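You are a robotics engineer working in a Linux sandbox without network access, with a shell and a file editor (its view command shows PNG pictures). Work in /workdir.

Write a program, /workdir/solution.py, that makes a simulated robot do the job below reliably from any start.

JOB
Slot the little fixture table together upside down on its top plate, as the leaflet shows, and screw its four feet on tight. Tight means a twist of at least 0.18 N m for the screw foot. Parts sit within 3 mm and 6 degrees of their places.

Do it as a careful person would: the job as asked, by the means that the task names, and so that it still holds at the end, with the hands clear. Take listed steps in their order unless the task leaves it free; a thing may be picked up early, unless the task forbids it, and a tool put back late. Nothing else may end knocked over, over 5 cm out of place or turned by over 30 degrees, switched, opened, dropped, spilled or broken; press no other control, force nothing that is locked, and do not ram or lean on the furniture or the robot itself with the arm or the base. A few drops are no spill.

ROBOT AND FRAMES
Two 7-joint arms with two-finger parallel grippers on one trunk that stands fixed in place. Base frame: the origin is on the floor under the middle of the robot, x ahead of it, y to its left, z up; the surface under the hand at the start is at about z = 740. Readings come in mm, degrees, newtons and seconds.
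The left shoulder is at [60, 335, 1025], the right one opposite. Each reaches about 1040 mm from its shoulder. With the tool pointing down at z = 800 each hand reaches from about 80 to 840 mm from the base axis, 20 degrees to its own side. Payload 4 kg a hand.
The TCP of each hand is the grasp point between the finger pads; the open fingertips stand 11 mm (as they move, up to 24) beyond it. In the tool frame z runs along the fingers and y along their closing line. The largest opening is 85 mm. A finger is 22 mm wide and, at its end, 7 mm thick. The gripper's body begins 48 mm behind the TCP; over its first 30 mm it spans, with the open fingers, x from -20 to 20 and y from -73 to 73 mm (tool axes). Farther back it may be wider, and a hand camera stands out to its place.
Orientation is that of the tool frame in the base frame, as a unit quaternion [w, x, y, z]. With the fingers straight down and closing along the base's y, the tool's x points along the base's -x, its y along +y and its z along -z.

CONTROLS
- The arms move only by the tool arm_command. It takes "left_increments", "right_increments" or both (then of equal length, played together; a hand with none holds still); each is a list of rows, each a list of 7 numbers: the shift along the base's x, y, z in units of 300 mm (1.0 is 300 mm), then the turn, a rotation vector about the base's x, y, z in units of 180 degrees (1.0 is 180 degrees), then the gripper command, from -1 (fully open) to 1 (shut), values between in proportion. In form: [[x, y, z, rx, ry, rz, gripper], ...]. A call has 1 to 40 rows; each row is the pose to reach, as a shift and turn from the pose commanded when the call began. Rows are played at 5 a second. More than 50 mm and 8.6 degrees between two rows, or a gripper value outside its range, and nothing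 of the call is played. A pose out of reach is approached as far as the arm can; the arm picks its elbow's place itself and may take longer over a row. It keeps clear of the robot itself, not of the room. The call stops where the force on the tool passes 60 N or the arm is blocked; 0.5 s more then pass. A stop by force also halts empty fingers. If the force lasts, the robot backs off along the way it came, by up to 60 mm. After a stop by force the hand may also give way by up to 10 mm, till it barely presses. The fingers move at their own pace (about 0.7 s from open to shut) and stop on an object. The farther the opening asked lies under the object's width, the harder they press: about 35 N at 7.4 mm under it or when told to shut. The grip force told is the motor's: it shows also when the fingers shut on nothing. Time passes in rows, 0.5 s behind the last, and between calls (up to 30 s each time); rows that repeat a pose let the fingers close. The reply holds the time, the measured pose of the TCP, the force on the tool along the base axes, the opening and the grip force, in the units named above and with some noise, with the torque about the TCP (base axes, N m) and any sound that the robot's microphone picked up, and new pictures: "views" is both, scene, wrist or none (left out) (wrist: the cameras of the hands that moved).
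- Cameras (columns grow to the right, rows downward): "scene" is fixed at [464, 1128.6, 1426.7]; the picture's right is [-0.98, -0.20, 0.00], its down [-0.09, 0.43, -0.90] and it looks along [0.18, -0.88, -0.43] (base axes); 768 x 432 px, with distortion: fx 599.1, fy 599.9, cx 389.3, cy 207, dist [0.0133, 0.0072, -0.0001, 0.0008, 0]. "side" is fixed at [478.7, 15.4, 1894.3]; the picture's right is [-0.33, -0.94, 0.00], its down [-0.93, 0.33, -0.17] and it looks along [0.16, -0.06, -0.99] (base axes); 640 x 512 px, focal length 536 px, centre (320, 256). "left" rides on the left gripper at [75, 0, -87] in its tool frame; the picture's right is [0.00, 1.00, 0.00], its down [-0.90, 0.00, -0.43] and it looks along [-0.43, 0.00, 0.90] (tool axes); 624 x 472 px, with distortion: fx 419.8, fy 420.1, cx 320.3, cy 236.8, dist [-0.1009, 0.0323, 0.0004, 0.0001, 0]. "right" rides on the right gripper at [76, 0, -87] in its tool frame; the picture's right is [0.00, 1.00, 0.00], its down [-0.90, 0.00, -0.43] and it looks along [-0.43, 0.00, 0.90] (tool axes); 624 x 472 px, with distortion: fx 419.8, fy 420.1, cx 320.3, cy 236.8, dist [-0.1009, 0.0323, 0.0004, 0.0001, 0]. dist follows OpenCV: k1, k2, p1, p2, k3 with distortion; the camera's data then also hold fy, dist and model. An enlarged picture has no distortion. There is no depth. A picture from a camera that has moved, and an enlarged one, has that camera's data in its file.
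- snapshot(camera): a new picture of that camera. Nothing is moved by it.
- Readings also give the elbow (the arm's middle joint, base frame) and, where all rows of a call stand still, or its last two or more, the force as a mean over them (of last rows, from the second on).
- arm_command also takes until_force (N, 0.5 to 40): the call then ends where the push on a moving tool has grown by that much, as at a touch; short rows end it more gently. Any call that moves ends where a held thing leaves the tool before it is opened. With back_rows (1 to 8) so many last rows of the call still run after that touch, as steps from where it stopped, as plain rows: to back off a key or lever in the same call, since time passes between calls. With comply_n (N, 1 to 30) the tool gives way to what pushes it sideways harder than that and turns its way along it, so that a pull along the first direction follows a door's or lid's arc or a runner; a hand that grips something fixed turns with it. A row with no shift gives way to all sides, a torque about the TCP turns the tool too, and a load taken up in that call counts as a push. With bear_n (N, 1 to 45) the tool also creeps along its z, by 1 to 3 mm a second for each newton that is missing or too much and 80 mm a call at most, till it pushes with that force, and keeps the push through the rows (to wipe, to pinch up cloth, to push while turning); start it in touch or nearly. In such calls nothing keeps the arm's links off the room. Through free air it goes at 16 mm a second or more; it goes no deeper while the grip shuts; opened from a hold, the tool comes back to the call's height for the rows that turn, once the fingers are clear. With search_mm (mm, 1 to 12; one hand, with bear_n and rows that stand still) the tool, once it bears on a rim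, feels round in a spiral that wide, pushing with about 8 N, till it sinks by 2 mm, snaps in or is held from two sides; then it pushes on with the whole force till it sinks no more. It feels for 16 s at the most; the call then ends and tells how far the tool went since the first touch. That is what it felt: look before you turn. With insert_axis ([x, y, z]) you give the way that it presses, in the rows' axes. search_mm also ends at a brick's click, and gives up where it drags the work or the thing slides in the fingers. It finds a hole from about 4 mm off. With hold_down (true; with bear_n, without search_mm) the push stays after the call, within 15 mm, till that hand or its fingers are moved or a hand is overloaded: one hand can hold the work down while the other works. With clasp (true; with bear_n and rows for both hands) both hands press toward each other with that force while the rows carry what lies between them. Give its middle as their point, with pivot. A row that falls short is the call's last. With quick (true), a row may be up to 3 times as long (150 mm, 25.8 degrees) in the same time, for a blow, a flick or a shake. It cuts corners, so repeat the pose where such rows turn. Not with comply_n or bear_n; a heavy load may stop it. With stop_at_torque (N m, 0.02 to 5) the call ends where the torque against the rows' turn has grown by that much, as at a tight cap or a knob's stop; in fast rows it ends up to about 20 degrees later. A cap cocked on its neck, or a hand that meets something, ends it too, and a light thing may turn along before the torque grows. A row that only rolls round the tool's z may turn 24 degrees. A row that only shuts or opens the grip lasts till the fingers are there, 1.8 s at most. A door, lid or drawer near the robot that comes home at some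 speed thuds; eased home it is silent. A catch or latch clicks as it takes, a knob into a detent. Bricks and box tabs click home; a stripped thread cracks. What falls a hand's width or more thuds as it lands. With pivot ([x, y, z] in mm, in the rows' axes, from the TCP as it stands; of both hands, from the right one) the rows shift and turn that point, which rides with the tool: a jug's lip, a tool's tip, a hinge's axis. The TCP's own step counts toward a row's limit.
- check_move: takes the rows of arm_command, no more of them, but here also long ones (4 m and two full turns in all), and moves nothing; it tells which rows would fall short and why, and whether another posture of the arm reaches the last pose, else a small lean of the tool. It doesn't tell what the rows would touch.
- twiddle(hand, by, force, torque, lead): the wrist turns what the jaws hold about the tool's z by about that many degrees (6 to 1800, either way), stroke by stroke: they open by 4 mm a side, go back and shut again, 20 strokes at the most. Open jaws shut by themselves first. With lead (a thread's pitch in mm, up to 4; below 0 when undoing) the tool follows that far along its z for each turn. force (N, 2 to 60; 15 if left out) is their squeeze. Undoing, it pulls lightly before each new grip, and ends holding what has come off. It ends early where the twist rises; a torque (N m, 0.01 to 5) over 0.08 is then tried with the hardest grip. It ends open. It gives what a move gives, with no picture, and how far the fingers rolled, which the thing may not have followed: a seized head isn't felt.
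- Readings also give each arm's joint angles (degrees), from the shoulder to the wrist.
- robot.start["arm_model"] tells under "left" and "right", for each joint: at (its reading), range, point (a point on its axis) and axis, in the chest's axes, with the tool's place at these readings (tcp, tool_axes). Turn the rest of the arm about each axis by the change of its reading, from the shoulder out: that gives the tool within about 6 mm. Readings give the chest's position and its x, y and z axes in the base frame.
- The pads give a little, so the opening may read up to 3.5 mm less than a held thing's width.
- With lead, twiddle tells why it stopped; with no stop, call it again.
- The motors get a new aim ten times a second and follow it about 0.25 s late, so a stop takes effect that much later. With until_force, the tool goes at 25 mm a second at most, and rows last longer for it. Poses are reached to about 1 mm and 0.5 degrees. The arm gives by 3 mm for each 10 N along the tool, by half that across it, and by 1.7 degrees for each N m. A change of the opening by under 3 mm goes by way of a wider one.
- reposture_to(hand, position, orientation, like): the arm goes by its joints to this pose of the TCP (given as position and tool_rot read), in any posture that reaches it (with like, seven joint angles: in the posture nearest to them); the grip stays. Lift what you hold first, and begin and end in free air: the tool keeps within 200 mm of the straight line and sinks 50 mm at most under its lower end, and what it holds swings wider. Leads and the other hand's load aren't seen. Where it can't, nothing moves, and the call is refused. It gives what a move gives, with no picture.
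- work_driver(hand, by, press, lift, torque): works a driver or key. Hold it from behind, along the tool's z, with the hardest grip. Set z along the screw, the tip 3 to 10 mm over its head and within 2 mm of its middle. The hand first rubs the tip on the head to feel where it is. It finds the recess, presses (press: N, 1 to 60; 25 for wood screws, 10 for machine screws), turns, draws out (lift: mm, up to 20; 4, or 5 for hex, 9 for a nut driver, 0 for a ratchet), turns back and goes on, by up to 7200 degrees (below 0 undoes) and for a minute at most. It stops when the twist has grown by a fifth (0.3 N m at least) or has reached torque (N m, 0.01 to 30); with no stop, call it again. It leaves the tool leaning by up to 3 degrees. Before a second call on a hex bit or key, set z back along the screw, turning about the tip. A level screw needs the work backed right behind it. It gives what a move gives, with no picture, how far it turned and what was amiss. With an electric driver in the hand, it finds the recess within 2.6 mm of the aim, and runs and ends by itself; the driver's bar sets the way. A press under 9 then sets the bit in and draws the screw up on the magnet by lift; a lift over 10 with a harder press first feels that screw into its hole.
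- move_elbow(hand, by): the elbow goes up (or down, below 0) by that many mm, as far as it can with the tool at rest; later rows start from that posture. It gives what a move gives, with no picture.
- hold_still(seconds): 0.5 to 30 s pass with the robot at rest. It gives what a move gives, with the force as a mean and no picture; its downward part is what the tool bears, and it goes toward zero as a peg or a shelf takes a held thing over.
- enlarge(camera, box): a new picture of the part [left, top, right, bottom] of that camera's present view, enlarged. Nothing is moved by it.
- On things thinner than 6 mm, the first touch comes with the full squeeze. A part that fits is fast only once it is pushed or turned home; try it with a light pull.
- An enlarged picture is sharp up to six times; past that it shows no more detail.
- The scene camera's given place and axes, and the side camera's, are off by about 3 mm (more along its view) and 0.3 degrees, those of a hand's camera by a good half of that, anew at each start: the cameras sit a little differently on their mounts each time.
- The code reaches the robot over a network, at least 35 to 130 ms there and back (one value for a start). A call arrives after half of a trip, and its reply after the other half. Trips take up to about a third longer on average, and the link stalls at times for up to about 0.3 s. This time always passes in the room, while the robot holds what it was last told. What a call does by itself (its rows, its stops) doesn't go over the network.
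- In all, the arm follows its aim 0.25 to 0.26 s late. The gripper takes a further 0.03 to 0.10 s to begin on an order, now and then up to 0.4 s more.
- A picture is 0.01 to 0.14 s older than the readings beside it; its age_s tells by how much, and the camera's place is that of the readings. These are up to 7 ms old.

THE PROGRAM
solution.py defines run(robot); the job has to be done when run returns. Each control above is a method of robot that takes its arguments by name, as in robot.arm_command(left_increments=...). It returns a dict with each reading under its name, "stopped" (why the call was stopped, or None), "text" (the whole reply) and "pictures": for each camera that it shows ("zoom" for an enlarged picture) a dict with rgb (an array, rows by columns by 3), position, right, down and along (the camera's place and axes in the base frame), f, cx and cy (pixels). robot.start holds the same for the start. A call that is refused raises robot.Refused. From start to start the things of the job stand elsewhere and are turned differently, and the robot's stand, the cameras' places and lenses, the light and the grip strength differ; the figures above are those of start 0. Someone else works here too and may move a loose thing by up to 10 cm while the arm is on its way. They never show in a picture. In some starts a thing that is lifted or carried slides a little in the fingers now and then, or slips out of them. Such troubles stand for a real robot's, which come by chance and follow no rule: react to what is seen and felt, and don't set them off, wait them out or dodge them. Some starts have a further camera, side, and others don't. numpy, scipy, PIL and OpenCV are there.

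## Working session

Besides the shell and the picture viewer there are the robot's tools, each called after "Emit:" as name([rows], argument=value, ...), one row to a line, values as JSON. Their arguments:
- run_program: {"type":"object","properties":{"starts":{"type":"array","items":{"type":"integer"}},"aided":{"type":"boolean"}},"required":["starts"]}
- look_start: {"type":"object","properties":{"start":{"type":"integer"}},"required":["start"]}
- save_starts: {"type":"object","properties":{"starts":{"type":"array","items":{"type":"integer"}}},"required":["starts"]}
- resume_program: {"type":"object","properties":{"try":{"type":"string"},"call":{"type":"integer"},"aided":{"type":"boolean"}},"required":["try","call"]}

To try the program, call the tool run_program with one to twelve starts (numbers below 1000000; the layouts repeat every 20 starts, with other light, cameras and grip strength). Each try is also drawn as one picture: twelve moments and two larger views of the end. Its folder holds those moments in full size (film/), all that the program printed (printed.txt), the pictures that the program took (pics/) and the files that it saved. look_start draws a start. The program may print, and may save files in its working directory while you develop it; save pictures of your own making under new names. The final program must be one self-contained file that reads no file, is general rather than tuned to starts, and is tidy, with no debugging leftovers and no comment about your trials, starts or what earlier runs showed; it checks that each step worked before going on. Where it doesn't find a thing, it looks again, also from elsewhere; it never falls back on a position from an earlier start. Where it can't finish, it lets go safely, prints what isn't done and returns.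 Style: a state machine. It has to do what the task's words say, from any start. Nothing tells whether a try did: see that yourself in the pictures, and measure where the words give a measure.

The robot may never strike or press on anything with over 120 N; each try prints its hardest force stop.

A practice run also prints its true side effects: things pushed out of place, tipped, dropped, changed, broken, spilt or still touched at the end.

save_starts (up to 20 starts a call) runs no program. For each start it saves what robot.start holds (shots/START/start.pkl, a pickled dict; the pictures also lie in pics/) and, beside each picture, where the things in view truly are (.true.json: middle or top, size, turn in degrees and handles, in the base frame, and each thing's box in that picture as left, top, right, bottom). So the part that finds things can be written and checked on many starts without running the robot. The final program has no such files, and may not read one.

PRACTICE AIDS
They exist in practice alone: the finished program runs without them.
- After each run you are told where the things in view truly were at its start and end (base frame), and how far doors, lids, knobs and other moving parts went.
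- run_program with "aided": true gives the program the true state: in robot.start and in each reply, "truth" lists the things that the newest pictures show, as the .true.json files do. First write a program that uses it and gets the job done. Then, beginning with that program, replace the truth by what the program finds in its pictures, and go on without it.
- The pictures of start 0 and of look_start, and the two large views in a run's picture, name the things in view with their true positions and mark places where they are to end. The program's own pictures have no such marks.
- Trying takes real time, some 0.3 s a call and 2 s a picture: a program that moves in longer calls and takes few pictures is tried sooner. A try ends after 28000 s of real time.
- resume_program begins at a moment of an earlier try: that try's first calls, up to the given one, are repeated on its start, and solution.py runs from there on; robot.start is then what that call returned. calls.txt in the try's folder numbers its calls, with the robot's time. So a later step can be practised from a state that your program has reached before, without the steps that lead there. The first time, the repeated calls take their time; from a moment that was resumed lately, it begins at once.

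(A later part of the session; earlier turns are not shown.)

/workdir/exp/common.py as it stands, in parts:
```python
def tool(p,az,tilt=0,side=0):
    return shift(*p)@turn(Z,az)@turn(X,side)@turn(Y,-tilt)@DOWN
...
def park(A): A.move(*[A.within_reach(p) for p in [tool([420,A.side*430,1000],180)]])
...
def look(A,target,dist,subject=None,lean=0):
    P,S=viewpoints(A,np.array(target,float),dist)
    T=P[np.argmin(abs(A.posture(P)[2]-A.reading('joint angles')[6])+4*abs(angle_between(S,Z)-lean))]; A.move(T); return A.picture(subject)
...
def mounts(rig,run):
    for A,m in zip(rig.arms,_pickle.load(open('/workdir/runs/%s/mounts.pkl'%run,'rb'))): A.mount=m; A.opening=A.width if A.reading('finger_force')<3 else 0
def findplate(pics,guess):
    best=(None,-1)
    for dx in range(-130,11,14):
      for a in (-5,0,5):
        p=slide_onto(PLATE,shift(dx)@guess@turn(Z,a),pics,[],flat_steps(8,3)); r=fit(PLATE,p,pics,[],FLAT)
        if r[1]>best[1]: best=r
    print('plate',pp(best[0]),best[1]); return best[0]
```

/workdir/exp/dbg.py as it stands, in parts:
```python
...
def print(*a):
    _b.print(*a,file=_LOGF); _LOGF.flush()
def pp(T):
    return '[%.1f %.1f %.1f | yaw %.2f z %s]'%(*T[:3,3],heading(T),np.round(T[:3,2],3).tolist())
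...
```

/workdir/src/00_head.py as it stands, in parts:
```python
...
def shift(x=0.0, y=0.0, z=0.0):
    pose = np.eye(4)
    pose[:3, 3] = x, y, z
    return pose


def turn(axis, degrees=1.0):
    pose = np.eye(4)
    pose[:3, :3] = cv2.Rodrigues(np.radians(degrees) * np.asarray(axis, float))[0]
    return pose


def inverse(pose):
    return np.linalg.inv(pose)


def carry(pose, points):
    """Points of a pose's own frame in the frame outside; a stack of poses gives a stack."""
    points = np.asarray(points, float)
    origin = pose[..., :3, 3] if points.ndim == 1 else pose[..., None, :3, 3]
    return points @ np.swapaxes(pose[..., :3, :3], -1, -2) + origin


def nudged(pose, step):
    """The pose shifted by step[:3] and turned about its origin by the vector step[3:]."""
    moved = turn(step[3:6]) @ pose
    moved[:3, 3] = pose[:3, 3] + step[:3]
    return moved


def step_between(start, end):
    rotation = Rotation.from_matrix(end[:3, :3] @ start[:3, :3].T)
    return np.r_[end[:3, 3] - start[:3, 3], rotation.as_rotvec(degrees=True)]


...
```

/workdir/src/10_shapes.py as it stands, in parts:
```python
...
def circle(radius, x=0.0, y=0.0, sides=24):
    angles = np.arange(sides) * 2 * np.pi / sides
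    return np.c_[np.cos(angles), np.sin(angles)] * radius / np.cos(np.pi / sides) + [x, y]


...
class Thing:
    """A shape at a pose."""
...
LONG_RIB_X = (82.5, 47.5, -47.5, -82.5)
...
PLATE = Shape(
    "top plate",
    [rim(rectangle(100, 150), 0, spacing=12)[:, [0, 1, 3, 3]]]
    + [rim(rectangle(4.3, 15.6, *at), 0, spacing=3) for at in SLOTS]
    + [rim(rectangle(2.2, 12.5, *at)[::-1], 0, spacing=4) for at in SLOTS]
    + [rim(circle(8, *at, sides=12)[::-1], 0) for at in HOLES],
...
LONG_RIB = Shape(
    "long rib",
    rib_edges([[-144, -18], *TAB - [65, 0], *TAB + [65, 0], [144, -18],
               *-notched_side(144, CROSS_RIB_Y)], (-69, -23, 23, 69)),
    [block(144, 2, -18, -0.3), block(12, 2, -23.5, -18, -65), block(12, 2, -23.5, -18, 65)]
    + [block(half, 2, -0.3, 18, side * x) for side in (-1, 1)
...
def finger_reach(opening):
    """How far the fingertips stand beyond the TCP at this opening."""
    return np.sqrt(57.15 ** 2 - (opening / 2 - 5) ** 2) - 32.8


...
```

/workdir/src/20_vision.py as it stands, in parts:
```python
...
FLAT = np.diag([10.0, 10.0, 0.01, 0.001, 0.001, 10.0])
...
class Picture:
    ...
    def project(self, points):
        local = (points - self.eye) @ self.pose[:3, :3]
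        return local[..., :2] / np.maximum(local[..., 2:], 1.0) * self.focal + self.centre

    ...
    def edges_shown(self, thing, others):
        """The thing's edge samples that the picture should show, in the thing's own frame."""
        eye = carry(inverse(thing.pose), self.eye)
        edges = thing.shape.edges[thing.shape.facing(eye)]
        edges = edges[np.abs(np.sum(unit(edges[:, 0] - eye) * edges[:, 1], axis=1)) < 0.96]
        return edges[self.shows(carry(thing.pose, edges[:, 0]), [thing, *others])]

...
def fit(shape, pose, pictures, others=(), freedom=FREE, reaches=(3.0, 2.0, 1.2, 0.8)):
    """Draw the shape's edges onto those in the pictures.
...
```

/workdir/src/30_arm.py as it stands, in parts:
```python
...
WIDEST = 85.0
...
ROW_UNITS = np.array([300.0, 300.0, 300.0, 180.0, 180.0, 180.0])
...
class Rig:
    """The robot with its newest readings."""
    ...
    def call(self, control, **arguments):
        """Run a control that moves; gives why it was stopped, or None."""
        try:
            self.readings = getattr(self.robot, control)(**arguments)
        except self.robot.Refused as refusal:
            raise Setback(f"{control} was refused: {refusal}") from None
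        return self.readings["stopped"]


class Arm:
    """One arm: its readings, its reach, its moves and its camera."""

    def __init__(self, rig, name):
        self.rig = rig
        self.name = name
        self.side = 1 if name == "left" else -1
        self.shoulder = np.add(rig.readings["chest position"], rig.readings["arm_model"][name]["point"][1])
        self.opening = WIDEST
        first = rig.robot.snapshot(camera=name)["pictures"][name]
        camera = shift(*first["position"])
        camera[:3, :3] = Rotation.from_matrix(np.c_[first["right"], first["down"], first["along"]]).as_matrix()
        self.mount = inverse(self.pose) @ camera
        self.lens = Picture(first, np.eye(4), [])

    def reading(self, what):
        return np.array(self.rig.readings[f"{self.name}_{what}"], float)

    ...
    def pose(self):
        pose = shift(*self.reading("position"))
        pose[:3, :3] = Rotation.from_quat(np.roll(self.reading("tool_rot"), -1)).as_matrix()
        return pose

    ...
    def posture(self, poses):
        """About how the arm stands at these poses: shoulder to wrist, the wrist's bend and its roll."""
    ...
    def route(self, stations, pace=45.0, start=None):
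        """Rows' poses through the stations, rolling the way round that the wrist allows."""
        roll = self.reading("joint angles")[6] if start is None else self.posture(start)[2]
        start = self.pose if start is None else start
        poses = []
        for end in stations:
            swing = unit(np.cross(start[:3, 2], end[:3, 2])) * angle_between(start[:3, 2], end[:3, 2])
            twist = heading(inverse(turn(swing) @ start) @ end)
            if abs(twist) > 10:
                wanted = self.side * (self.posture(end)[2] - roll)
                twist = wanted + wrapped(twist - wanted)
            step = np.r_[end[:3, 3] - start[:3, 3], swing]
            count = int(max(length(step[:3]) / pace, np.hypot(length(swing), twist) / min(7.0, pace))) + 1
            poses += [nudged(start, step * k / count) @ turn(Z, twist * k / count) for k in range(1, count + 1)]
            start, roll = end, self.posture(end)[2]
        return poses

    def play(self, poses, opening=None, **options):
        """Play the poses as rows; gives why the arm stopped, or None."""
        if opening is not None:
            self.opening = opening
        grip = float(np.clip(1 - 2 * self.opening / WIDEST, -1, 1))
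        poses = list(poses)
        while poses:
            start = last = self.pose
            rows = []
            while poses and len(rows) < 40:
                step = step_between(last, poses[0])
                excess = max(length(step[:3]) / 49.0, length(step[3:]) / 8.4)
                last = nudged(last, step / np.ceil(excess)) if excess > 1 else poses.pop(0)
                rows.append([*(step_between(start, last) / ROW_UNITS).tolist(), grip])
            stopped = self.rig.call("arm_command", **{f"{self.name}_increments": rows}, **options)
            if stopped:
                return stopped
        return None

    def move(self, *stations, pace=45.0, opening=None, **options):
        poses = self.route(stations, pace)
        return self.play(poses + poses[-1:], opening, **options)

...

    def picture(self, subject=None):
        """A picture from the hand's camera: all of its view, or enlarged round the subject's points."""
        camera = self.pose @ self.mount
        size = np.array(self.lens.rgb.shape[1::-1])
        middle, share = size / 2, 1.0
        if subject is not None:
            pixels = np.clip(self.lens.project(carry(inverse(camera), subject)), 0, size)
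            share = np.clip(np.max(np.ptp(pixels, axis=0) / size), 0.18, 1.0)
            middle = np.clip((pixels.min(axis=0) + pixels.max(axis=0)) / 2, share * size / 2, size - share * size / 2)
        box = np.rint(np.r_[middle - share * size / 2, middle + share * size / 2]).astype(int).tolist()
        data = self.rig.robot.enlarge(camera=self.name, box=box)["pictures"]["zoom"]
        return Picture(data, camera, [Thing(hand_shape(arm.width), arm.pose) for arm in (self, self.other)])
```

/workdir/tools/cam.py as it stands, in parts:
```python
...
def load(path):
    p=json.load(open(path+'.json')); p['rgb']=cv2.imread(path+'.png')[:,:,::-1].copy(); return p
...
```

```bash
cd /workdir && cat exp/dbg.py exp/common.py exp/e3.py tools/b.sh tools/last tools/mont.py tools/cam.py
```

```text
# ================= development only
import pickle as _pickle, time as _time, json as _json, builtins as _b, traceback as _tb
np.set_printoptions(suppress=True, precision=2, linewidth=200)
_T0=_time.time(); _LOGF=open('log.txt','w'); _N=[2]; _META=open('meta.pkl','wb')
def print(*a):
    _b.print(*a,file=_LOGF); _LOGF.flush()
def pp(T):
    return '[%.1f %.1f %.1f | yaw %.2f z %s]'%(*T[:3,3],heading(T),np.round(T[:3,2],3).tolist())
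_call=Rig.call
def _logged(self,control,**a):
    _N[0]+=1; s=_call(self,control,**a); r=self.readings
    h=a.get('hand') or ('left' if 'left_increments' in a else 'right')
    extra=[l[:330].replace("; the commanded pose now lies on the row's line, as far along as the tool got",'').replace('the force on the tool changed by as much as was asked','touch') for l in r['text'].split('\n') if not l.startswith(('left_','right_','chest','t:','truth')) and 'joints allow' not in l]
    o={k:(len(v) if 'incr' in k else v) for k,v in a.items() if k!='hand'}
    print('   #%d'%_N[0],h[0],'t%.0f/%.0f'%(r['t'],_time.time()-_T0),' '.join('%s=%s'%('n' if 'incr' in k else k,v) for k,v in o.items()),r[h+'_position'],'F',r[h+'_force'],'T',r[h+'_torque'],'w',r[h+'_grip_width'],r[h+'_finger_force'],*extra)
    _pickle.dump(('call',_N[0],{k:v for k,v in r.items() if k not in('pictures','text')}),_META)
    return s
Rig.call=_logged
_picture=Arm.picture
def _lp(self,*a,**k):
    _N[0]+=1; p=_picture(self,*a,**k); p.n=_N[0]
    import os
    f=sorted((x for x in os.listdir('pics') if x.endswith('zoom.png')),key=lambda x:int(x.split('_')[0]))
    cv2.imwrite('p%d.jpg'%p.n,p.rgb[:,:,::-1],[cv2.IMWRITE_JPEG_QUALITY,96,cv2.IMWRITE_JPEG_SAMPLING_FACTOR,0x111111])
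    _pickle.dump(('pic',p.n,dict(arm=self.name,f=p.focal,cx=p.centre[0]+.5,cy=p.centre[1]+.5,pose=p.pose,hands=[(a.width,a.pose) for a in (self,self.other)])),_META); _META.flush()
    print('   #%d'%p.n,self.name[0],'picture')
    return p
Arm.picture=_lp
def tool(p,az,tilt=0,side=0):
    return shift(*p)@turn(Z,az)@turn(X,side)@turn(Y,-tilt)@DOWN
SIGHTS=np.array([turn(Z,a)@turn(Y,l)@turn(Z,r-a) for l in (0,10,20,30,40,50) for a in range(0,360 if l else 1,30) for r in range(0,360,15)])
def viewpoints(arm,target,distance):
    poses=SIGHTS@DOWN@turn(Y,15)
    poses[:,:3,3]=target+distance*SIGHTS[:,:3,2]-poses[:,:3,:3]@arm.mount[:3,3]
    ok=arm.reaches(poses,5)&(arm.posture(poses)[1]>30)
    return poses[ok],SIGHTS[ok,:3,2]
def park(A): A.move(*[A.within_reach(p) for p in [tool([420,A.side*430,1000],180)]])
def calibrate(rig,plate):
    obs=[]
    for k,A in enumerate(rig.arms):
        park(A.other)
        for roll,lean in ((135,0),(45,35),(-45,10),(-135,35)):
            P,S=viewpoints(A,plate[:3,3],330)
            T=P[np.argmin(abs(A.posture(P)[2]-roll)+2*abs(angle_between(S,Z)-lean))]
            A.move(T); pic=A.picture()
            p=slide_onto(PLATE,plate,[pic],[],flat_steps(4,.5)); p,s=fit(PLATE,p,[pic],[],FREE,(2,1.5,1,1))
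            print(pp(p),s); obs.append((k,A.pose,inverse(p)@pic.pose))
    def res(q):
        pl=nudged(plate,np.r_[q[12:15],0,0,q[15]])
        return np.concatenate([step_between(T,pl@C@inverse(nudged(rig.arms[k].mount,q[6*k:6*k+6])))/[.3,.3,.3,.08,.08,.08] for k,T,C in obs]+[q[:12]/np.tile([2,2,2,.2,.2,.2],2)])
    r=optimize.least_squares(res,np.zeros(16),loss='soft_l1'); print(r.x,np.std(r.fun))
    for k,A in enumerate(rig.arms): A.mount=nudged(A.mount,r.x[6*k:6*k+6])
    _pickle.dump([A.mount for A in rig.arms],open('mounts.pkl','wb'))
    return nudged(plate,np.r_[r.x[12:15],0,0,r.x[15]])
def look(A,target,dist,subject=None,lean=0):
    P,S=viewpoints(A,np.array(target,float),dist)
    T=P[np.argmin(abs(A.posture(P)[2]-A.reading('joint angles')[6])+4*abs(angle_between(S,Z)-lean))]; A.move(T); return A.picture(subject)
def run(robot):
    try: main(Rig(robot))
    except Exception: print(_tb.format_exc())
def mounts(rig,run):
    for A,m in zip(rig.arms,_pickle.load(open('/workdir/runs/%s/mounts.pkl'%run,'rb'))): A.mount=m; A.opening=A.width if A.reading('finger_force')<3 else 0
def findplate(pics,guess):
    best=(None,-1)
    for dx in range(-130,11,14):
      for a in (-5,0,5):
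        p=slide_onto(PLATE,shift(dx)@guess@turn(Z,a),pics,[],flat_steps(8,3)); r=fit(PLATE,p,pics,[],FLAT)
        if r[1]>best[1]: best=r
    print('plate',pp(best[0]),best[1]); return best[0]
def main(rig):
    L,R=rig.arms; mounts(rig,'010_start9'); plate=shift(700.5,-10,746)
    T=plate@tool([-60,0,finger_reach(85)],0,0)
    R.move(shift(0,0,40)@T,shift(0,0,3)@T,opening=85)
    R.play([R.pose]*4,bear_n=30)
    T=R.pose
    R.play([shift(-2*k)@T for k in range(1,11)],bear_n=30)
    R.move(shift(0,0,120)@R.pose)
    plate=findplate([R.picture()],plate)
    tip=shift(11,0,-finger_reach(70))
    hook=lambda dx,dz: plate@tool([100+dx,0,dz],180,-25)@tip
    R.move(hook(6,90),opening=70); R.move(hook(6,3)); R.move(hook(6,-12),pace=2,until_force=6)
    T=R.pose
    R.play([T]*3+[shift(-3*k)@T for k in range(1,11)],bear_n=12)
    T=R.pose
    R.play([shift(-4*k)@T for k in range(1,16)],bear_n=12)
    R.move(shift(2,0,0)@R.pose,shift(2,0,140)@R.pose)
    plate=findplate([R.picture()],plate)
#!/bin/bash
cd /workdir; cat src/00_head.py src/10_shapes.py src/20_vision.py src/30_arm.py exp/dbg.py exp/common.py "$@" > solution.py
#!/bin/bash
ls -d /workdir/runs/* | sort -V | tail -${1:-1}
import sys, cv2, numpy as np
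def mont(ims, cols, w=None):
    if w: ims=[cv2.resize(i,(w,int(i.shape[0]*w/i.shape[1])),interpolation=cv2.INTER_AREA if w<i.shape[1] else cv2.INTER_CUBIC) for i in ims]
    H=max(i.shape[0] for i in ims); W=max(i.shape[1] for i in ims)
    rows=(len(ims)+cols-1)//cols
    o=np.zeros((rows*H,cols*W,3),np.uint8)
    for k,i in enumerate(ims):
        o[k//cols*H:k//cols*H+i.shape[0],k%cols*W:k%cols*W+i.shape[1]]=i
    return o
if __name__=='__main__':
    out,cols,w=sys.argv[1],int(sys.argv[2]),int(sys.argv[3])
    ims=[]
    for f in sys.argv[4:]:
        i=cv2.imread(f); cv2.putText(i,f[-28:],(4,16),0,0.55,(0,255,255),1); ims.append(i)
    cv2.imwrite(out,mont(ims,cols,w or None))
import numpy as np, cv2, json
def load(path):
    p=json.load(open(path+'.json')); p['rgb']=cv2.imread(path+'.png')[:,:,::-1].copy(); return p
def proj(p,X):
    X=np.asarray(X,float); R=np.array([p['right'],p['down'],p['along']],float)
    c=(X-np.array(p['position']))@R.T
    x=c[...,0]/c[...,2]; y=c[...,1]/c[...,2]
    if p.get('dist') is not None:
        k1,k2,p1,p2,k3=p['dist']; r=x*x+y*y; s=1+k1*r+k2*r*r+k3*r**3
        x,y=x*s+2*p1*x*y+p2*(r+2*x*x), y*s+p1*(r+2*y*y)+2*p2*x*y
    return np.stack([p['f']*x+p['cx'],p.get('fy',p['f'])*y+p['cy']],-1)
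def rect(p,o,u,v,w,h,res):
    a,b=np.meshgrid(np.arange(int(w/res))*res,np.arange(int(h/res))*res)
    X=np.array(o,float)+a[...,None]*np.array(u,float)+b[...,None]*np.array(v,float)
    m=proj(p,X).astype(np.float32)
    return cv2.remap(p['rgb'],m[...,0],m[...,1],cv2.INTER_CUBIC)[:,:,::-1].copy()
def grid(i,x0,y0,res,step=10,sx=1,sy=-1):
    for k in range(int(i.shape[1]*res/step)+1):
        u=int(round(k*step/res)); i[:,u:u+1]=i[:,u:u+1]*.7+np.array([0,70,70]); cv2.putText(i,str(x0+sx*k*step),(u+1,10),0,.35,(0,255,255))
    for k in range(int(i.shape[0]*res/step)+1):
        u=int(round(k*step/res)); i[u:u+1]=i[u:u+1]*.7+np.array([0,70,70]); cv2.putText(i,str(y0+sy*k*step),(1,u-2),0,.35,(0,255,255))
    return i
```

View /workdir/start0/pics/000_side.png

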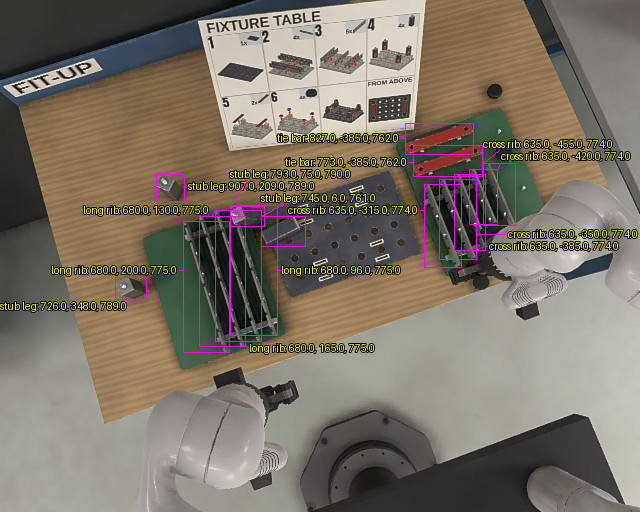

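View /workdir/start0/pics/000_scene.png

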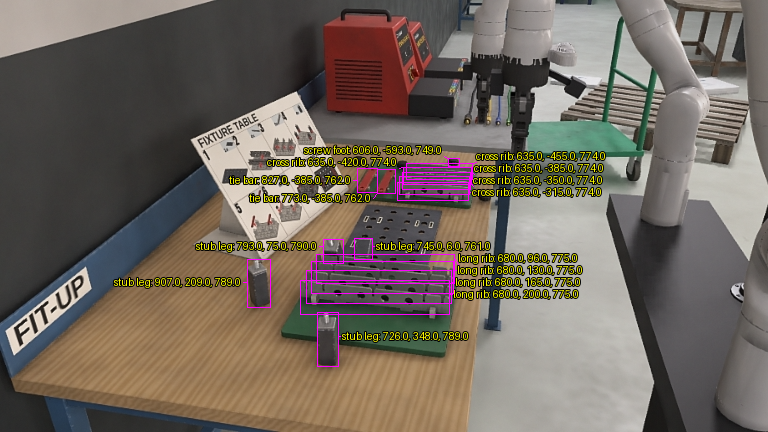

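```bash
cd /workdir && ls runs shots/0 shots/0/pics v && cat shots/9/pics/000_scene.true.json | head -c 3000; cat runs/012_start9/log.txt; cat runs/012_start9/calls.txt | cut -c1-200
```

```text
runs:
002_start0
003_start0
004_start19
005_start19
006_start19
007_start19
008_start9
009_start1
010_start9
011_start9
012_start9

shots/0:
pics
start.pkl

shots/0/pics:
000_left.json
000_left.png
000_left.true.json
000_right.json
000_right.png
000_right.true.json
000_scene.json
000_scene.png
000_scene.true.json
000_side.json
000_side.png
000_side.true.json

v:
a.png
{"time_s": 0.0, "things": [{"name": "long rib", "centre": [682.0, 323.0, 775.0], "size": [288.0, 4.0, 41.0], "yaw": 1.0, "tilt": 0, "foot_top_z": [754.0, 796.0], "box": [357, 162, 459, 173]}, {"name": "long rib", "centre": [683.0, 288.0, 775.0], "size": [288.0, 4.0, 41.0], "yaw": 1.0, "tilt": 0, "foot_top_z": [754.0, 796.0], "box": [356, 166, 461, 179]}, {"name": "long rib", "centre": [684.0, 253.0, 775.0], "size": [288.0, 4.0, 41.0], "yaw": 1.0, "tilt": 0, "foot_top_z": [754.0, 796.0], "box": [356, 170, 462, 184]}, {"name": "long rib", "centre": [684.0, 218.0, 775.0], "size": [288.0, 4.0, 41.0], "yaw": 1.0, "tilt": 0, "foot_top_z": [754.0, 796.0], "box": [355, 174, 464, 189]}, {"name": "cross rib", "centre": [635.0, -215.0, 774.0], "size": [188.0, 4.0, 36.0], "yaw": 0.0, "tilt": 0, "foot_top_z": [756.0, 792.0], "box": [342, 246, 437, 263]}, {"name": "cross rib", "centre": [635.0, -250.0, 774.0], "size": [188.0, 4.0, 36.0], "yaw": 0.0, "tilt": 0, "foot_top_z": [756.0, 792.0], "box": [340, 255, 438, 271]}, {"name": "cross rib", "centre": [635.0, -285.0, 774.0], "size": [188.0, 4.0, 36.0], "yaw": 0.0, "tilt": 0, "foot_top_z": [756.0, 792.0], "box": [338, 262, 439, 280]}, {"name": "cross rib", "centre": [635.0, -320.0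, 774.0], "size": [188.0, 4.0, 36.0], "yaw": 0.0, "tilt": 0, "foot_top_z": [756.0, 792.0], "box": [337, 271, 441, 290]}, {"name": "cross rib", "centre": [635.0, -355.0, 774.0], "size": [188.0, 4.0, 36.0], "yaw": 0.0, "tilt": 0, "foot_top_z": [756.0, 792.0], "box": [335, 280, 442, 300]}, {"name": "stub leg", "centre": [768.0, 451.0, 789.0], "size": [30.0, 30.0, 98.0], "yaw": -24.0, "tilt": 0, "foot_top_z": [740.0, 838.0], "box": [429, 136, 442, 164]}, {"name": "stub leg", "centre": [530.0, 449.0, 789.0], "size": [30.0, 30.0, 98.0], "yaw": -59.0, "tilt": 0, "foot_top_z": [740.0, 838.0], "box": [350, 136, 363, 169]}, {"name": "stub leg", "centre": [592.0, 528.0, 755.0], "size": [30.0, 30.0, 98.0], "yaw": -158.0, "tilt": 90, "foot_top_z": [740.0, 770.0], "box": [370, 148, 388, 163]}, {"name": "stub leg", "centre": [902.0, 345.0, 755.0], "size": [30.0, 30.0, 98.0], "yaw": -179.0, "tilt": 90, "foot_top_z": [740.0, 770.0], "box": [467, 168, 490, 180]}, {"name": "tie bar", "centre": [773.0, -285.0, 762.0], "size": [156.0, 24.0, 6.0], "yaw": -90.0, "tilt": 0, "foot_top_z": [759.0, 765.0], "box": [453, 258, 474, 301]}, {"name": "tie bar", "centre": [827.0, -285.0, 762.0], "size": [156.0, 24.0, 6.0], "yaw": -90.0, "tilt": 0, "foot_top_z": [759.0, 765.0], "box": [479, 258, 504, 301]}, {"name": "screw foot", "centre": [656.0, -487.0, 749.0], "size": [34.0, 34.0, 19.0], "yaw": 81.0, "tilt": 0, "foot_top_z": [740.0, 759.0], "box": [390, 336, 412, 355]}]}   #3 r t42/8 n=27 [641.4, -10.6, 758.5] F [0.3, -0.8, 0.5] T [-0.01, 0.0, 0.02] w 85.1 0.1
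   #4 r t44/10 n=4 bear_n=30 [641.9, -9.3, 756.5] F [-10.1, -5.2, 26.6] T [-0.4, 0.26, 0.01] w 85.9 1.1
   #5 r t46/13 n=10 bear_n=30 [638.8, -11.0, 756.1] F [13.3, -1.5, 28.9] T [0.0, 0.19, 0.09] w 86.8 1.6
   #6 r t48/14 n=4 [623.7, -10.2, 850.2] F [0.9, 0.5, -0.7] T [0.04, 0.01, 0.02] w 85.4 0.0
   #7 r picture
plate [699.7 -10.0 746.0 | yaw -0.12 z [0.0, -0.0, 1.0]] 0.9243297
   #8 r t55/21 n=27 [806.9, -10.8, 854.6] F [0.3, 0.3, 0.4] T [0.01, 0.0, -0.03] w 70.3 0.0
   #9 r t56/22 n=3 [811.1, -8.9, 768.1] F [-0.2, -0.6, 0.2] T [-0.02, 0.0, 0.0] w 70.3 0.1
   #10 r t59/24 n=9 until_force=6 [808.5, -10.7, 759.4] F [0.0, -0.3, 1.0] T [-0.03, 0.02, 0.02] w 70.3 0.4 stopped in row 9 (right hand): touch
   #11 r t62/26 n=13 bear_n=12 [804.0, -11.3, 758.9] F [15.6, -0.4, 14.4] T [-0.19, -0.13, 0.17] w 71.6 2.0
   #12 r t66/33 n=15 bear_n=12 [756.2, -10.5, 759.3] F [0.1, 0.0, 1.7] T [-0.05, 0.03, -0.01] w 70.7 0.0 stops so far: 1 stopped in row 15 (right hand): the arm was blocked (hand on something outside); the commanded pose is now the measured one
   #13 r t68/34 n=6 [758.3, -11.7, 898.6] F [0.2, -0.8, 0.6] T [-0.02, 0.02, 0.03] w 70.1 0.1 stops so far: 1
   #14 r picture
plate [650.8 -7.7 746.0 | yaw -1.00 z [0.0, -0.0, 1.0]] 0.9311445
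1 6.0 s arm_command
2 8.2 s arm_command
3 8.3 s enlarge
4 11.2 s arm_command
5 11.2 s enlarge
6 14.7 s arm_command
7 14.7 s enlarge
8 17.4 s arm_command
9 17.4 s enlarge
10 21.3 s arm_command
11 26.1 s arm_command
12 26.2 s enlarge
13 28.3 s arm_command
14 28.4 s enlarge
15 32.5 s arm_command
16 32.5 s enlarge
17 36.1 s arm_command
18 36.1 s enlarge
19 36.2 s snapshot
20 36.3 s snapshot
21 42.5 s arm_command
22 43.9 s arm_command
23 46.5 s arm_command
24 47.9 s arm_command
25 47.9 s enlarge
26 54.9 s arm_command
27 56.1 s arm_command
28 58.6 s arm_command
29 61.8 s arm_command
30 65.9 s arm_command
31 67.7 s arm_command
32 67.7 s enlarge
```

```bash
cd /workdir && cat > exp/e4.py <<'E'
def main(rig):
    L,R=rig.arms; mounts(rig,'010_start9'); plate=shift(700.5,-10,746)
    tip=shift(11,0,-finger_reach(70))
    hook=lambda dx,dz: plate@tool([100+dx,0,dz],180,-25)@tip
    R.move(hook(6,90),opening=70); R.move(hook(6,3)); R.move(hook(6,-12),pace=2,until_force=5)
    T=R.pose
    for k in range(1,5):
        R.move(shift(-28*k)@T,pace=4)
    R.move(shift(3,0,0)@R.pose,shift(3,0,170)@R.pose)
    plate=findplate([look(R,[600,-10,746],350)],plate)
    _pickle.dump(plate,open('plate.pkl','wb'))
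E
tools/b.sh exp/e4.py
```

```text
(no output)
```

Emit:
resume_program(try="010_start9", call=18)

```text
start 9: the program ran to its end; ended at 56 s after 12 calls; force stops 0; side effects: none; picture: runs/013_start9/film.png
truly, at the start (base frame, mm): long rib middle [682.0, 323.0, 775.0], turned 1.0 degrees; long rib middle [683.0, 288.0, 775.0], turned 1.0 degrees; long rib middle [684.0, 253.0, 775.0], turned 1.0 degrees; long rib middle [684.0, 218.0, 775.0], turned 1.0 degrees; cross rib middle [635.0, -215.0, 774.0], turned 0.0 degrees; cross rib middle [635.0, -250.0, 774.0], turned 0.0 degrees; cross rib middle [635.0, -285.0, 774.0], turned 0.0 degrees; cross rib middle [635.0, -320.0, 774.0], turned 0.0 degrees; cross rib middle [635.0, -355.0, 774.0], turned 0.0 degrees; stub leg middle [768.0, 451.0, 789.0], turned -24.0 degrees; stub leg middle [530.0, 449.0, 789.0], turned -59.0 degrees; stub leg middle [592.0, 528.0, 755.0], turned -158.0 degrees; stub leg middle [902.0, 345.0, 755.0], turned -179.0 degrees; tie bar middle [773.0, -285.0, 762.0], turned -90.0 degrees; tie bar middle [827.0, -285.0, 762.0], turned -90.0 degrees; screw foot middle [656.0, -487.0, 749.0], turned 81.0 degrees
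truly, at the end (base frame, mm): long rib middle [682.0, 323.0, 775.0], turned 1.0 degrees; long rib middle [683.0, 288.0, 775.0], turned 1.0 degrees; long rib middle [684.0, 253.0, 775.0], turned 1.0 degrees; long rib middle [684.0, 218.0, 775.0], turned 1.0 degrees; cross rib middle [635.0, -215.0, 774.0], turned 0.0 degrees; cross rib middle [635.0, -250.0, 774.0], turned 0.0 degrees; cross rib middle [635.0, -285.0, 774.0], turned 0.0 degrees; cross rib middle [635.0, -320.0, 774.0], turned 0.0 degrees; cross rib middle [635.0, -355.0, 774.0], turned 0.0 degrees; stub leg middle [768.0, 451.0, 789.0], turned -24.0 degrees; stub leg middle [530.0, 449.0, 789.0], turned -59.0 degrees; stub leg middle [592.0, 528.0, 755.0], turned -158.0 degrees; stub leg middle [902.0, 345.0, 755.0], turned -179.0 degrees; tie bar middle [773.0, -285.0, 762.0], turned -90.0 degrees; tie bar middle [827.0, -285.0, 762.0], turned -90.0 degrees; screw foot middle [656.0, -487.0, 749.0], turned 81.0 degrees
```

```bash
cd /workdir && cat $(tools/last)/log.txt; tail -2 $(tools/last)/calls.txt
```

```text
   #3 r t39/3 n=8 [810.0, -11.3, 856.0] F [0.3, -0.8, 0.3] T [-0.01, 0.0, 0.02] w 70.6 0.1
   #4 r t40/4 n=3 [812.0, -8.8, 767.2] F [-0.3, 0.5, 0.3] T [0.01, -0.04, -0.03] w 70.6 0.0
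   #5 r t42/5 n=9 until_force=5 [809.3, -10.7, 759.4] F [-0.2, -0.6, 0.0] T [-0.03, 0.01, 0.02] w 70.6 0.2 stopped in row 9 (right hand): touch
   #6 r t45/9 n=9 [785.0, -10.5, 765.2] F [1.9, -0.6, 4.8] T [-0.08, -0.05, 0.04] w 70.7 1.4
   #7 r t48/12 n=10 [757.0, -10.1, 765.1] F [6.2, 0.0, 9.4] T [-0.24, -0.1, 0.23] w 71.4 2.2
   #8 r t50/14 n=10 [727.6, -10.1, 764.7] F [8.1, -1.3, 14.1] T [-0.14, -0.11, 0.1] w 72.1 3.4
   #9 r t52/18 n=9 [699.9, -9.6, 764.2] F [11.1, 0.1, 19.2] T [0.11, -0.14, -0.07] w 72.5 4.4
   #10 r t54/19 n=6 [691.6, -11.9, 788.9] F [3.5, 2.1, 7.5] T [-0.08, 0.49, -0.03] w 69.0 0.3 stopped in row 4 (right hand): the held thing left the tool; the commanded pose is now the measured one
   #11 r t56/20 n=7 [545.1, -26.7, 984.8] F [0.2, 0.2, 0.7] T [-0.02, -0.03, 0.0] w 70.5 0.1
   #12 r picture
plate [690.9 -10.6 746.0 | yaw -0.17 z [-0.0, -0.0, 1.0]] 0.94482476
29 55.8 s arm_command
30 55.8 s enlarge
```

```bash
cd /workdir && cat > exp/e4.py <<'E'
def raw(A,rows,**o):
    g=float(np.clip(1-2*A.opening/WIDEST,-1,1))
    return A.rig.call('arm_command',**{A.name+'_increments':[[*(np.r_[r,0,0,0][:6]/ROW_UNITS).tolist(),g] for r in rows]},**o)
def main(rig):
    L,R=rig.arms; mounts(rig,'010_start9'); plate=shift(700.5,-10,746)
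    tip=shift(11,0,-finger_reach(30))
    hook=lambda A,dx,dz: plate@tool([100+dx,A.side*115,dz],180,-18)@tip
    R.move(hook(R,6,90),opening=30)
    for k in range(8):
        raw(R,[[0,0,10],[0,0,20],[0,0,20]]); raw(R,[[0,0,-10],[0,0,-20],[0,0,-20]])
    for k in range(4): raw(R,[[0,0,0]])
    L.move(hook(L,6,90),opening=30)
    for A in (L,R):
        A.move(hook(A,6,3)); A.move(hook(A,6,-12),pace=2,until_force=3)
    g=1-2*30/85
    for n in range(2):
        rows=[[-3*k/300,0,-(5 if n==0 else 0)/300,0,0,0,g] for k in range(0,21)]
        rig.call('arm_command',left_increments=rows,right_increments=rows); print(R.reading('position'),R.reading('force'))
    rows=[[3*k/300,0,k/300,0,0,0,g] for k in range(0,7)]
    rig.call('arm_command',left_increments=rows,right_increments=rows); print(R.reading('position'),R.reading('force'))
    for A in (L,R): A.move(shift(0,0,170)@A.pose)
    park(L)
    plate=findplate([look(R,[600,-10,746],350)],plate)
    _pickle.dump(plate,open('plate.pkl','wb'))
E
tools/b.sh exp/e4.py
```

```text
(no output)
```

Emit:
resume_program(try="010_start9", call=18)

```text
start 9: the program ran to its end; ended at 91 s after 36 calls; force stops 0; side effects: none; picture: runs/014_start9/film.png
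truly, at the start (base frame, mm): long rib middle [682.0, 323.0, 775.0], turned 1.0 degrees; long rib middle [683.0, 288.0, 775.0], turned 1.0 degrees; long rib middle [684.0, 253.0, 775.0], turned 1.0 degrees; long rib middle [684.0, 218.0, 775.0], turned 1.0 degrees; cross rib middle [635.0, -215.0, 774.0], turned 0.0 degrees; cross rib middle [635.0, -250.0, 774.0], turned 0.0 degrees; cross rib middle [635.0, -285.0, 774.0], turned 0.0 degrees; cross rib middle [635.0, -320.0, 774.0], turned 0.0 degrees; cross rib middle [635.0, -355.0, 774.0], turned 0.0 degrees; stub leg middle [768.0, 451.0, 789.0], turned -24.0 degrees; stub leg middle [530.0, 449.0, 789.0], turned -59.0 degrees; stub leg middle [592.0, 528.0, 755.0], turned -158.0 degrees; stub leg middle [902.0, 345.0, 755.0], turned -179.0 degrees; tie bar middle [773.0, -285.0, 762.0], turned -90.0 degrees; tie bar middle [827.0, -285.0, 762.0], turned -90.0 degrees; screw foot middle [656.0, -487.0, 749.0], turned 81.0 degrees
truly, at the end (base frame, mm): long rib middle [682.0, 323.0, 775.0], turned 1.0 degrees; long rib middle [683.0, 288.0, 775.0], turned 1.0 degrees; long rib middle [684.0, 253.0, 775.0], turned 1.0 degrees; long rib middle [684.0, 218.0, 775.0], turned 1.0 degrees; cross rib middle [635.0, -215.0, 774.0], turned 0.0 degrees; cross rib middle [635.0, -250.0, 774.0], turned 0.0 degrees; cross rib middle [635.0, -285.0, 774.0], turned 0.0 degrees; cross rib middle [635.0, -320.0, 774.0], turned 0.0 degrees; cross rib middle [635.0, -355.0, 774.0], turned 0.0 degrees; stub leg middle [768.0, 451.0, 789.0], turned -24.0 degrees; stub leg middle [530.0, 449.0, 789.0], turned -59.0 degrees; stub leg middle [592.0, 528.0, 755.0], turned -158.0 degrees; stub leg middle [902.0, 345.0,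 755.0], turned -179.0 degrees; tie bar middle [773.0, -285.0, 762.0], turned -90.0 degrees; tie bar middle [827.0, -285.0, 762.0], turned -90.0 degrees; screw foot middle [656.0, -487.0, 749.0], turned 81.0 degrees
```

```bash
cd /workdir && cat $(tools/last)/log.txt | cut -c1-190; tail -2 $(tools/last)/calls.txt
```

```text
   #3 r t39/4 n=8 [810.3, -126.3, 863.5] F [0.8, -0.6, 0.8] T [-0.03, 0.06, 0.01] w 30.2 0.1
   #4 r t40/5 n=3 [810.8, -125.6, 881.6] F [-0.2, 0.6, 0.8] T [0.0, -0.02, -0.03] w 30.2 0.0
   #5 r t41/5 n=3 [811.0, -126.8, 861.2] F [0.0, -0.5, -0.8] T [0.0, 0.0, 0.02] w 30.2 0.0
   #6 r t43/7 n=3 [811.4, -126.0, 881.8] F [0.3, 0.4, 0.4] T [-0.02, 0.0, 0.01] w 30.2 0.0
   #7 r t44/8 n=3 [811.4, -125.9, 861.3] F [0.5, -0.7, 0.9] T [0.01, 0.02, 0.03] w 30.2 0.0
   #8 r t45/8 n=3 [811.4, -127.2, 881.6] F [0.2, 0.5, -0.2] T [-0.01, -0.01, 0.04] w 30.2 0.1
   #9 r t46/9 n=3 [810.9, -126.4, 861.5] F [-0.3, 0.2, -0.1] T [0.02, -0.01, 0.01] w 30.2 0.1
   #10 r t47/10 n=3 [810.6, -126.3, 882.1] F [-0.1, 0.0, 0.3] T [0.03, -0.04, 0.0] w 30.2 0.1
   #11 r t49/11 n=3 [810.2, -125.3, 860.8] F [-0.2, 0.1, -0.6] T [0.01, 0.02, 0.01] w 30.2 0.1
   #12 r t50/12 n=3 [809.8, -126.4, 882.1] F [0.3, 0.1, 0.7] T [-0.01, -0.03, 0.0] w 30.2 0.1
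   #13 r t51/13 n=3 [810.6, -126.6, 861.4] F [0.3, 0.3, -0.2] T [-0.03, 0.0, 0.01] w 30.2 0.0
   #14 r t52/14 n=3 [810.2, -126.6, 881.3] F [-0.2, 0.3, -1.3] T [0.01, 0.02, -0.01] w 30.2 0.0
   #15 r t53/15 n=3 [810.3, -126.6, 861.1] F [0.3, 0.7, 0.0] T [-0.01, -0.05, -0.05] w 30.2 0.0
   #16 r t54/16 n=3 [810.0, -126.9, 881.8] F [-0.5, 0.5, 0.1] T [0.0, 0.0, -0.02] w 30.2 0.1
   #17 r t56/17 n=3 [810.5, -126.5, 862.2] F [0.6, -0.5, 0.7] T [0.02, -0.01, 0.0] w 30.2 0.2
   #18 r t57/18 n=3 [810.3, -125.7, 881.7] F [-0.1, 0.8, 0.4] T [0.01, 0.0, 0.0] w 30.2 0.1
   #19 r t58/19 n=3 [809.9, -125.7, 860.7] F [0.2, -0.7, 0.1] T [0.0, 0.0, 0.0] w 30.2 0.0
   #20 r t59/19 n=1 [810.0, -125.6, 861.0] F [-0.5, 0.7, -0.4] T [0.0, 0.01, 0.0] w 30.2 0.1
   #21 r t60/20 n=1 [809.9, -125.7, 860.8] F [-0.2, 0.1, -0.2] T [0.0, 0.0, 0.0] w 30.2 0.1
   #22 r t61/20 n=1 [809.9, -125.7, 860.9] F [1.2, 0.4, 0.4] T [0.02, 0.0, 0.01] w 30.2 0.1
   #23 r t61/21 n=1 [809.9, -125.7, 860.9] F [-0.5, -0.3, -0.7] T [0.0, -0.01, 0.01] w 30.2 0.0
   #24 l t65/23 n=13 [808.6, 103.2, 861.0] F [-0.1, 0.0, -0.1] T [0.0, 0.0, -0.02] w 30.6 0.0
   #25 l t66/24 n=3 [809.3, 104.9, 774.8] F [0.4, 0.4, 0.1] T [-0.01, 0.01, -0.02] w 30.6 0.2
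   #26 l t68/25 n=9 until_force=3 [810.8, 105.5, 765.5] F [-0.4, 0.8, 0.2] T [-0.03, 0.03, 0.01] w 30.6 0.1 stopped in row 8 (left hand): touch
   #27 r t69/26 n=3 [811.5, -124.9, 773.0] F [0.0, -0.2, -0.1] T [-0.02, 0.0, -0.01] w 30.2 0.0
   #28 r t72/27 n=8 until_force=3 [808.7, -124.7, 765.7] F [-0.3, 0.0, 1.0] T [-0.02, -0.02, -0.03] w 30.2 0.2 stopped in row 7 (right hand): touch
   #29 l t76/33 n=21 n=21 [755.8, 106.7, 766.5] F [5.1, -0.6, 4.7] T [-0.13, -0.16, 0.05] w 30.6 0.0
[ 755.1 -126.2  767.6] [ 6.3 -0.8  0.8]
   #30 l t81/39 n=21 n=21 [695.6, 107.2, 765.6] F [5.9, 0.5, 4.3] T [0.01, -0.14, -0.03] w 30.6 0.5
[ 694.4 -125.1  767.5] [6.5 0.5 4.1]
   #31 l t83/41 n=7 n=7 [708.5, 105.7, 767.6] F [-0.2, 0.2, 1.1] T [-0.03, -0.01, 0.02] w 30.6 0.1
[ 706.8 -126.1  767.2] [ 1.3 -0.2 -0.2]
   #32 l t85/42 n=5 [708.9, 104.5, 936.9] F [-0.2, -0.3, 0.2] T [0.01, 0.02, 0.04] w 30.6 0.0
   #33 r t86/43 n=5 [707.4, -125.3, 936.0] F [0.4, 0.2, -0.7] T [-0.02, 0.01, 0.0] w 30.2 0.1
   #34 l t89/45 n=11 [418.0, 431.5, 996.8] F [0.1, 0.0, 0.4] T [-0.02, 0.03, -0.01] w 30.6 0.1
   #35 r t91/46 n=6 [556.8, -36.0, 993.4] F [-0.4, 0.5, 0.5] T [0.01, 0.02, 0.02] w 30.2 0.1
   #36 r picture
plate [590.6 -10.2 746.0 | yaw -0.16 z [0.0, 0.0, 1.0]] 0.9348192
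53 90.8 s arm_command
54 90.9 s enlarge
```

View /workdir/runs/014_start9/film.png

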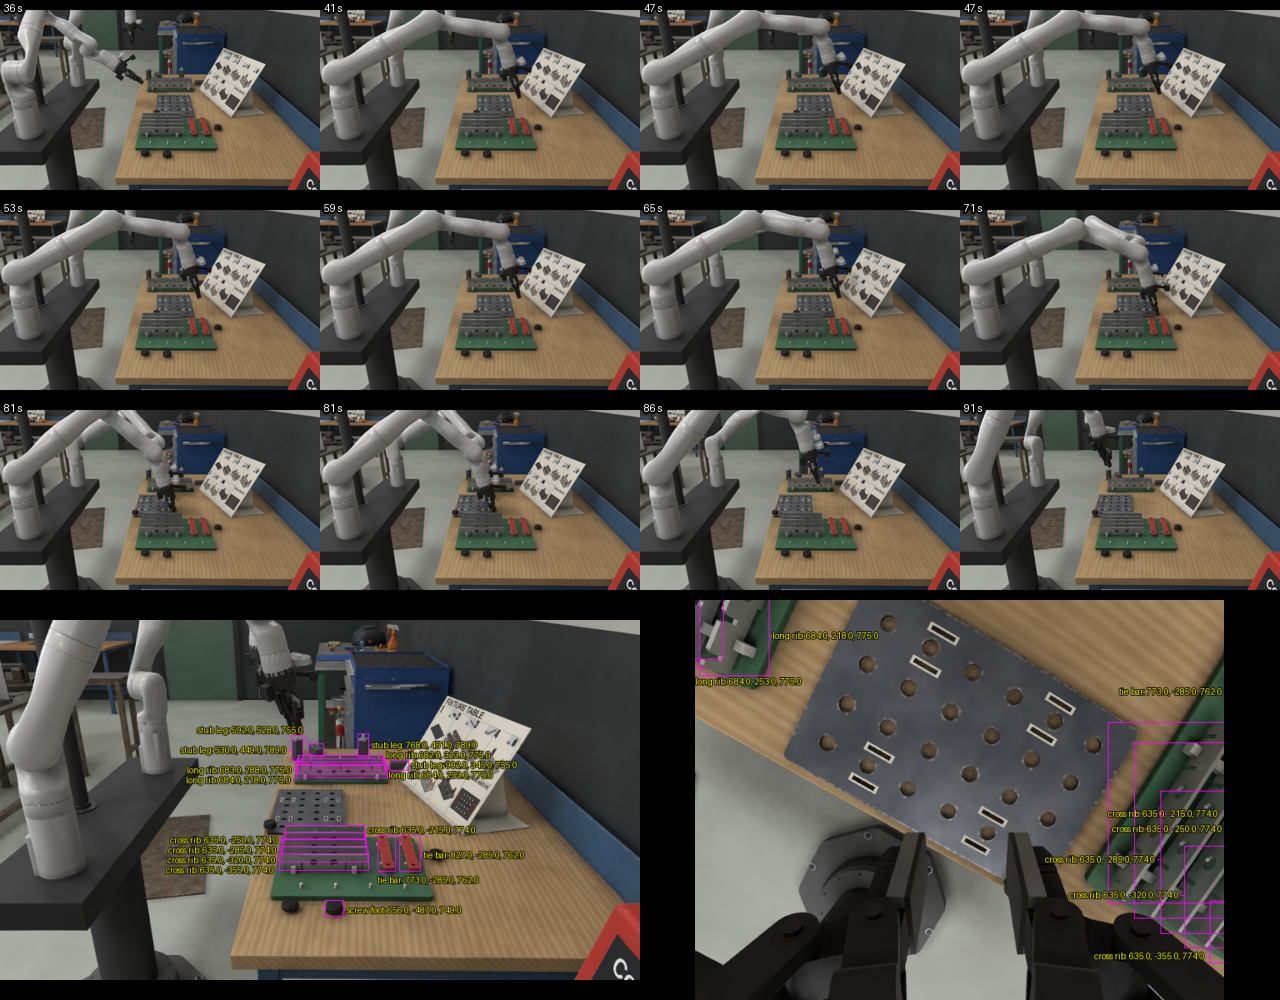

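```bash
cd /workdir
python3 - <<'E'
s=open('src/30_arm.py').read()
s=s.replace('''        return self.readings["stopped"]

''','''        return self.readings["stopped"]

    def play(self, routes, **options):
        """Play each arm's poses as rows; gives why the arms stopped, or None."""
        for first in range(0, max(map(len, routes.values())), 40):
            parts = {arm: poses[first:first + 40] for arm, poses in routes.items()}
            stopped = self.call("arm_command", **options,
                                **{f"{arm.name}_increments": arm.rows(part) for arm, part in parts.items()})
            for arm, part in parts.items():
                arm.follow_aim(part[-1], stopped)
            if stopped:
                return stopped
        return None

''')
s=s.replace('''        self.opening = WIDEST
''','''        self.opening = WIDEST
        self.aim = self.pose
''')
s=s.replace("start = self.pose if start is None else start","start = self.aim if start is None else start")
a=s.index('    def play(self, poses'); b=s.index('    def picture(')
s=s[:a]+'''    def rows(self, poses):
        grip = float(np.clip(1 - 2 * self.opening / WIDEST, -1, 1))
        return [[*(step_between(self.aim, pose) / ROW_UNITS).tolist(), grip] for pose in poses]

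    def follow_aim(self, end, stopped):
        """Keep track of the commanded pose, from which the next rows count."""
        if not stopped:
            self.aim = end
        elif "row's line" in self.rig.readings["text"]:
            step, got = step_between(self.aim, end), step_between(self.aim, self.pose)
            self.aim = nudged(self.aim, step * (got @ step) / max(step @ step, 1e-9))
        else:
            self.aim = self.pose

    def play(self, poses, opening=None, **options):
        if opening is not None:
            self.opening = opening
        return self.rig.play({self: list(poses)}, **options)

    def move(self, *stations, pace=45.0, opening=None, **options):
        poses = self.route(stations, pace)
        return self.play(poses + poses[-1:], opening, **options)

    def trim(self, share=1.0):
        """In free air, count what the hand hangs beside its aim as part of the aim."""
        self.aim = nudged(self.aim, share * step_between(self.aim, self.pose))

    def grip(self, opening):
        self.play([self.aim] * 2, opening)

'''+s[b:]
open('src/30_arm.py','w').write(s)
s=open('exp/dbg.py').read()
s+='''_play=Rig.play
def _lplay(self,routes,**o):
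    s=_play(self,routes,**o)
    for a in routes: print('        off',step_between(a.aim,a.pose))
    return s
Rig.play=_lplay
'''
open('exp/dbg.py','w').write(s)
E
cat >> exp/common.py <<'E'
def draw(pic,things,name,others=()):
    im=cv2.resize(pic.rgb[:,:,::-1],None,fx=2,fy=2,interpolation=cv2.INTER_CUBIC)
    for t in things:
        e=pic.edges_shown(t,[o for o in [*things,*others] if o is not t])
        for u in pic.project(carry(t.pose,e[:,0])): cv2.circle(im,tuple(np.rint(u*2+.5).astype(int)),1,(0,0,255),-1)
    cv2.imwrite(name+'.jpg',im)
def toolfree(T,v):
    F=np.zeros((6,6)); F[:3,:3]=T[:3,:3].T; F[3:,3:]=T[:3,:3].T
    return np.array(v)[:,None]*F
E
cat > exp/e5.py <<'E'
def main(rig):
    L,R=rig.arms; mounts(rig,'010_start9'); plate=_pickle.load(open('/workdir/runs/014_start9/plate.pkl','rb'))
    park(R)
    ribs=[Thing(LONG_RIB,shift(683,y,778)@turn(Z,1)) for y in (218,253,288,323)]
    L.opening=60
    pics=[look(L,[683,270,780],300),look(L,[683,270,780],300,lean=30)]
    for r in ribs:
        r.pose,s=fit(LONG_RIB,r.pose,pics,[o for o in ribs if o is not r],FLAT); print(pp(r.pose),s)
    done=[]
    for k,(r,x) in enumerate(zip(ribs,LONG_RIB_X)):
        G=r.pose@tool([0,0,18],180)
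        L.move(shift(0,0,60)@G,opening=20); L.move(shift(0,0,30)@G,pace=12); L.trim(.5); L.move(G,pace=10); L.grip(0)
        held=inverse(L.pose)@r.pose
        L.move(shift(0,0,90)@G,pace=15)
        goals=[plate@shift(x,0,18)@turn(Z,a) for a in (90,-90)]
        goal=min(goals,key=lambda g:abs(L.posture(g@inverse(held))[2]))
        L.move(shift(0,0,100)@goal@inverse(held)); L.move(shift(0,0,22)@goal@inverse(held),pace=20); L.trim(.8)
        L.move(shift(0,0,12)@goal@inverse(held),pace=4); L.trim(.5)
        pic=L.picture()
        r.pose,s=fit(LONG_RIB,L.pose@held,[pic],[],toolfree(L.pose,[3,1,1,.1,1,.5]))
        print('held',step_between(held,inverse(L.pose)@r.pose),s,pp(inverse(L.pose)@r.pose)); held=inverse(L.pose)@r.pose
        p,s=fit(PLATE,plate,[pic],[r]+done,FLAT); print('plate',step_between(plate,p),s); goal=p@inverse(plate)@goal; plate=p
        draw(pic,[r,Thing(PLATE,plate)]+done,'d%d'%k)
        T=goal@inverse(held)
        L.move(shift(0,0,-5)@T,pace=1.5,until_force=4); print('ERR',step_between(T,L.pose))
        if L.pose[2,3]-T[2,3]>2:
            L.play([L.aim]*2,bear_n=8,search_mm=3); print('ERR',step_between(T,L.pose))
        draw(L.picture(),[],'e%d'%k)
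        L.grip(20); L.move(shift(0,0,100)@L.aim,pace=20); L.trim()
        r.pose=goal; done.append(r)
    _pickle.dump(plate,open('plate.pkl','wb'))
E
tools/b.sh exp/e5.py
```

```text
(no output)
```

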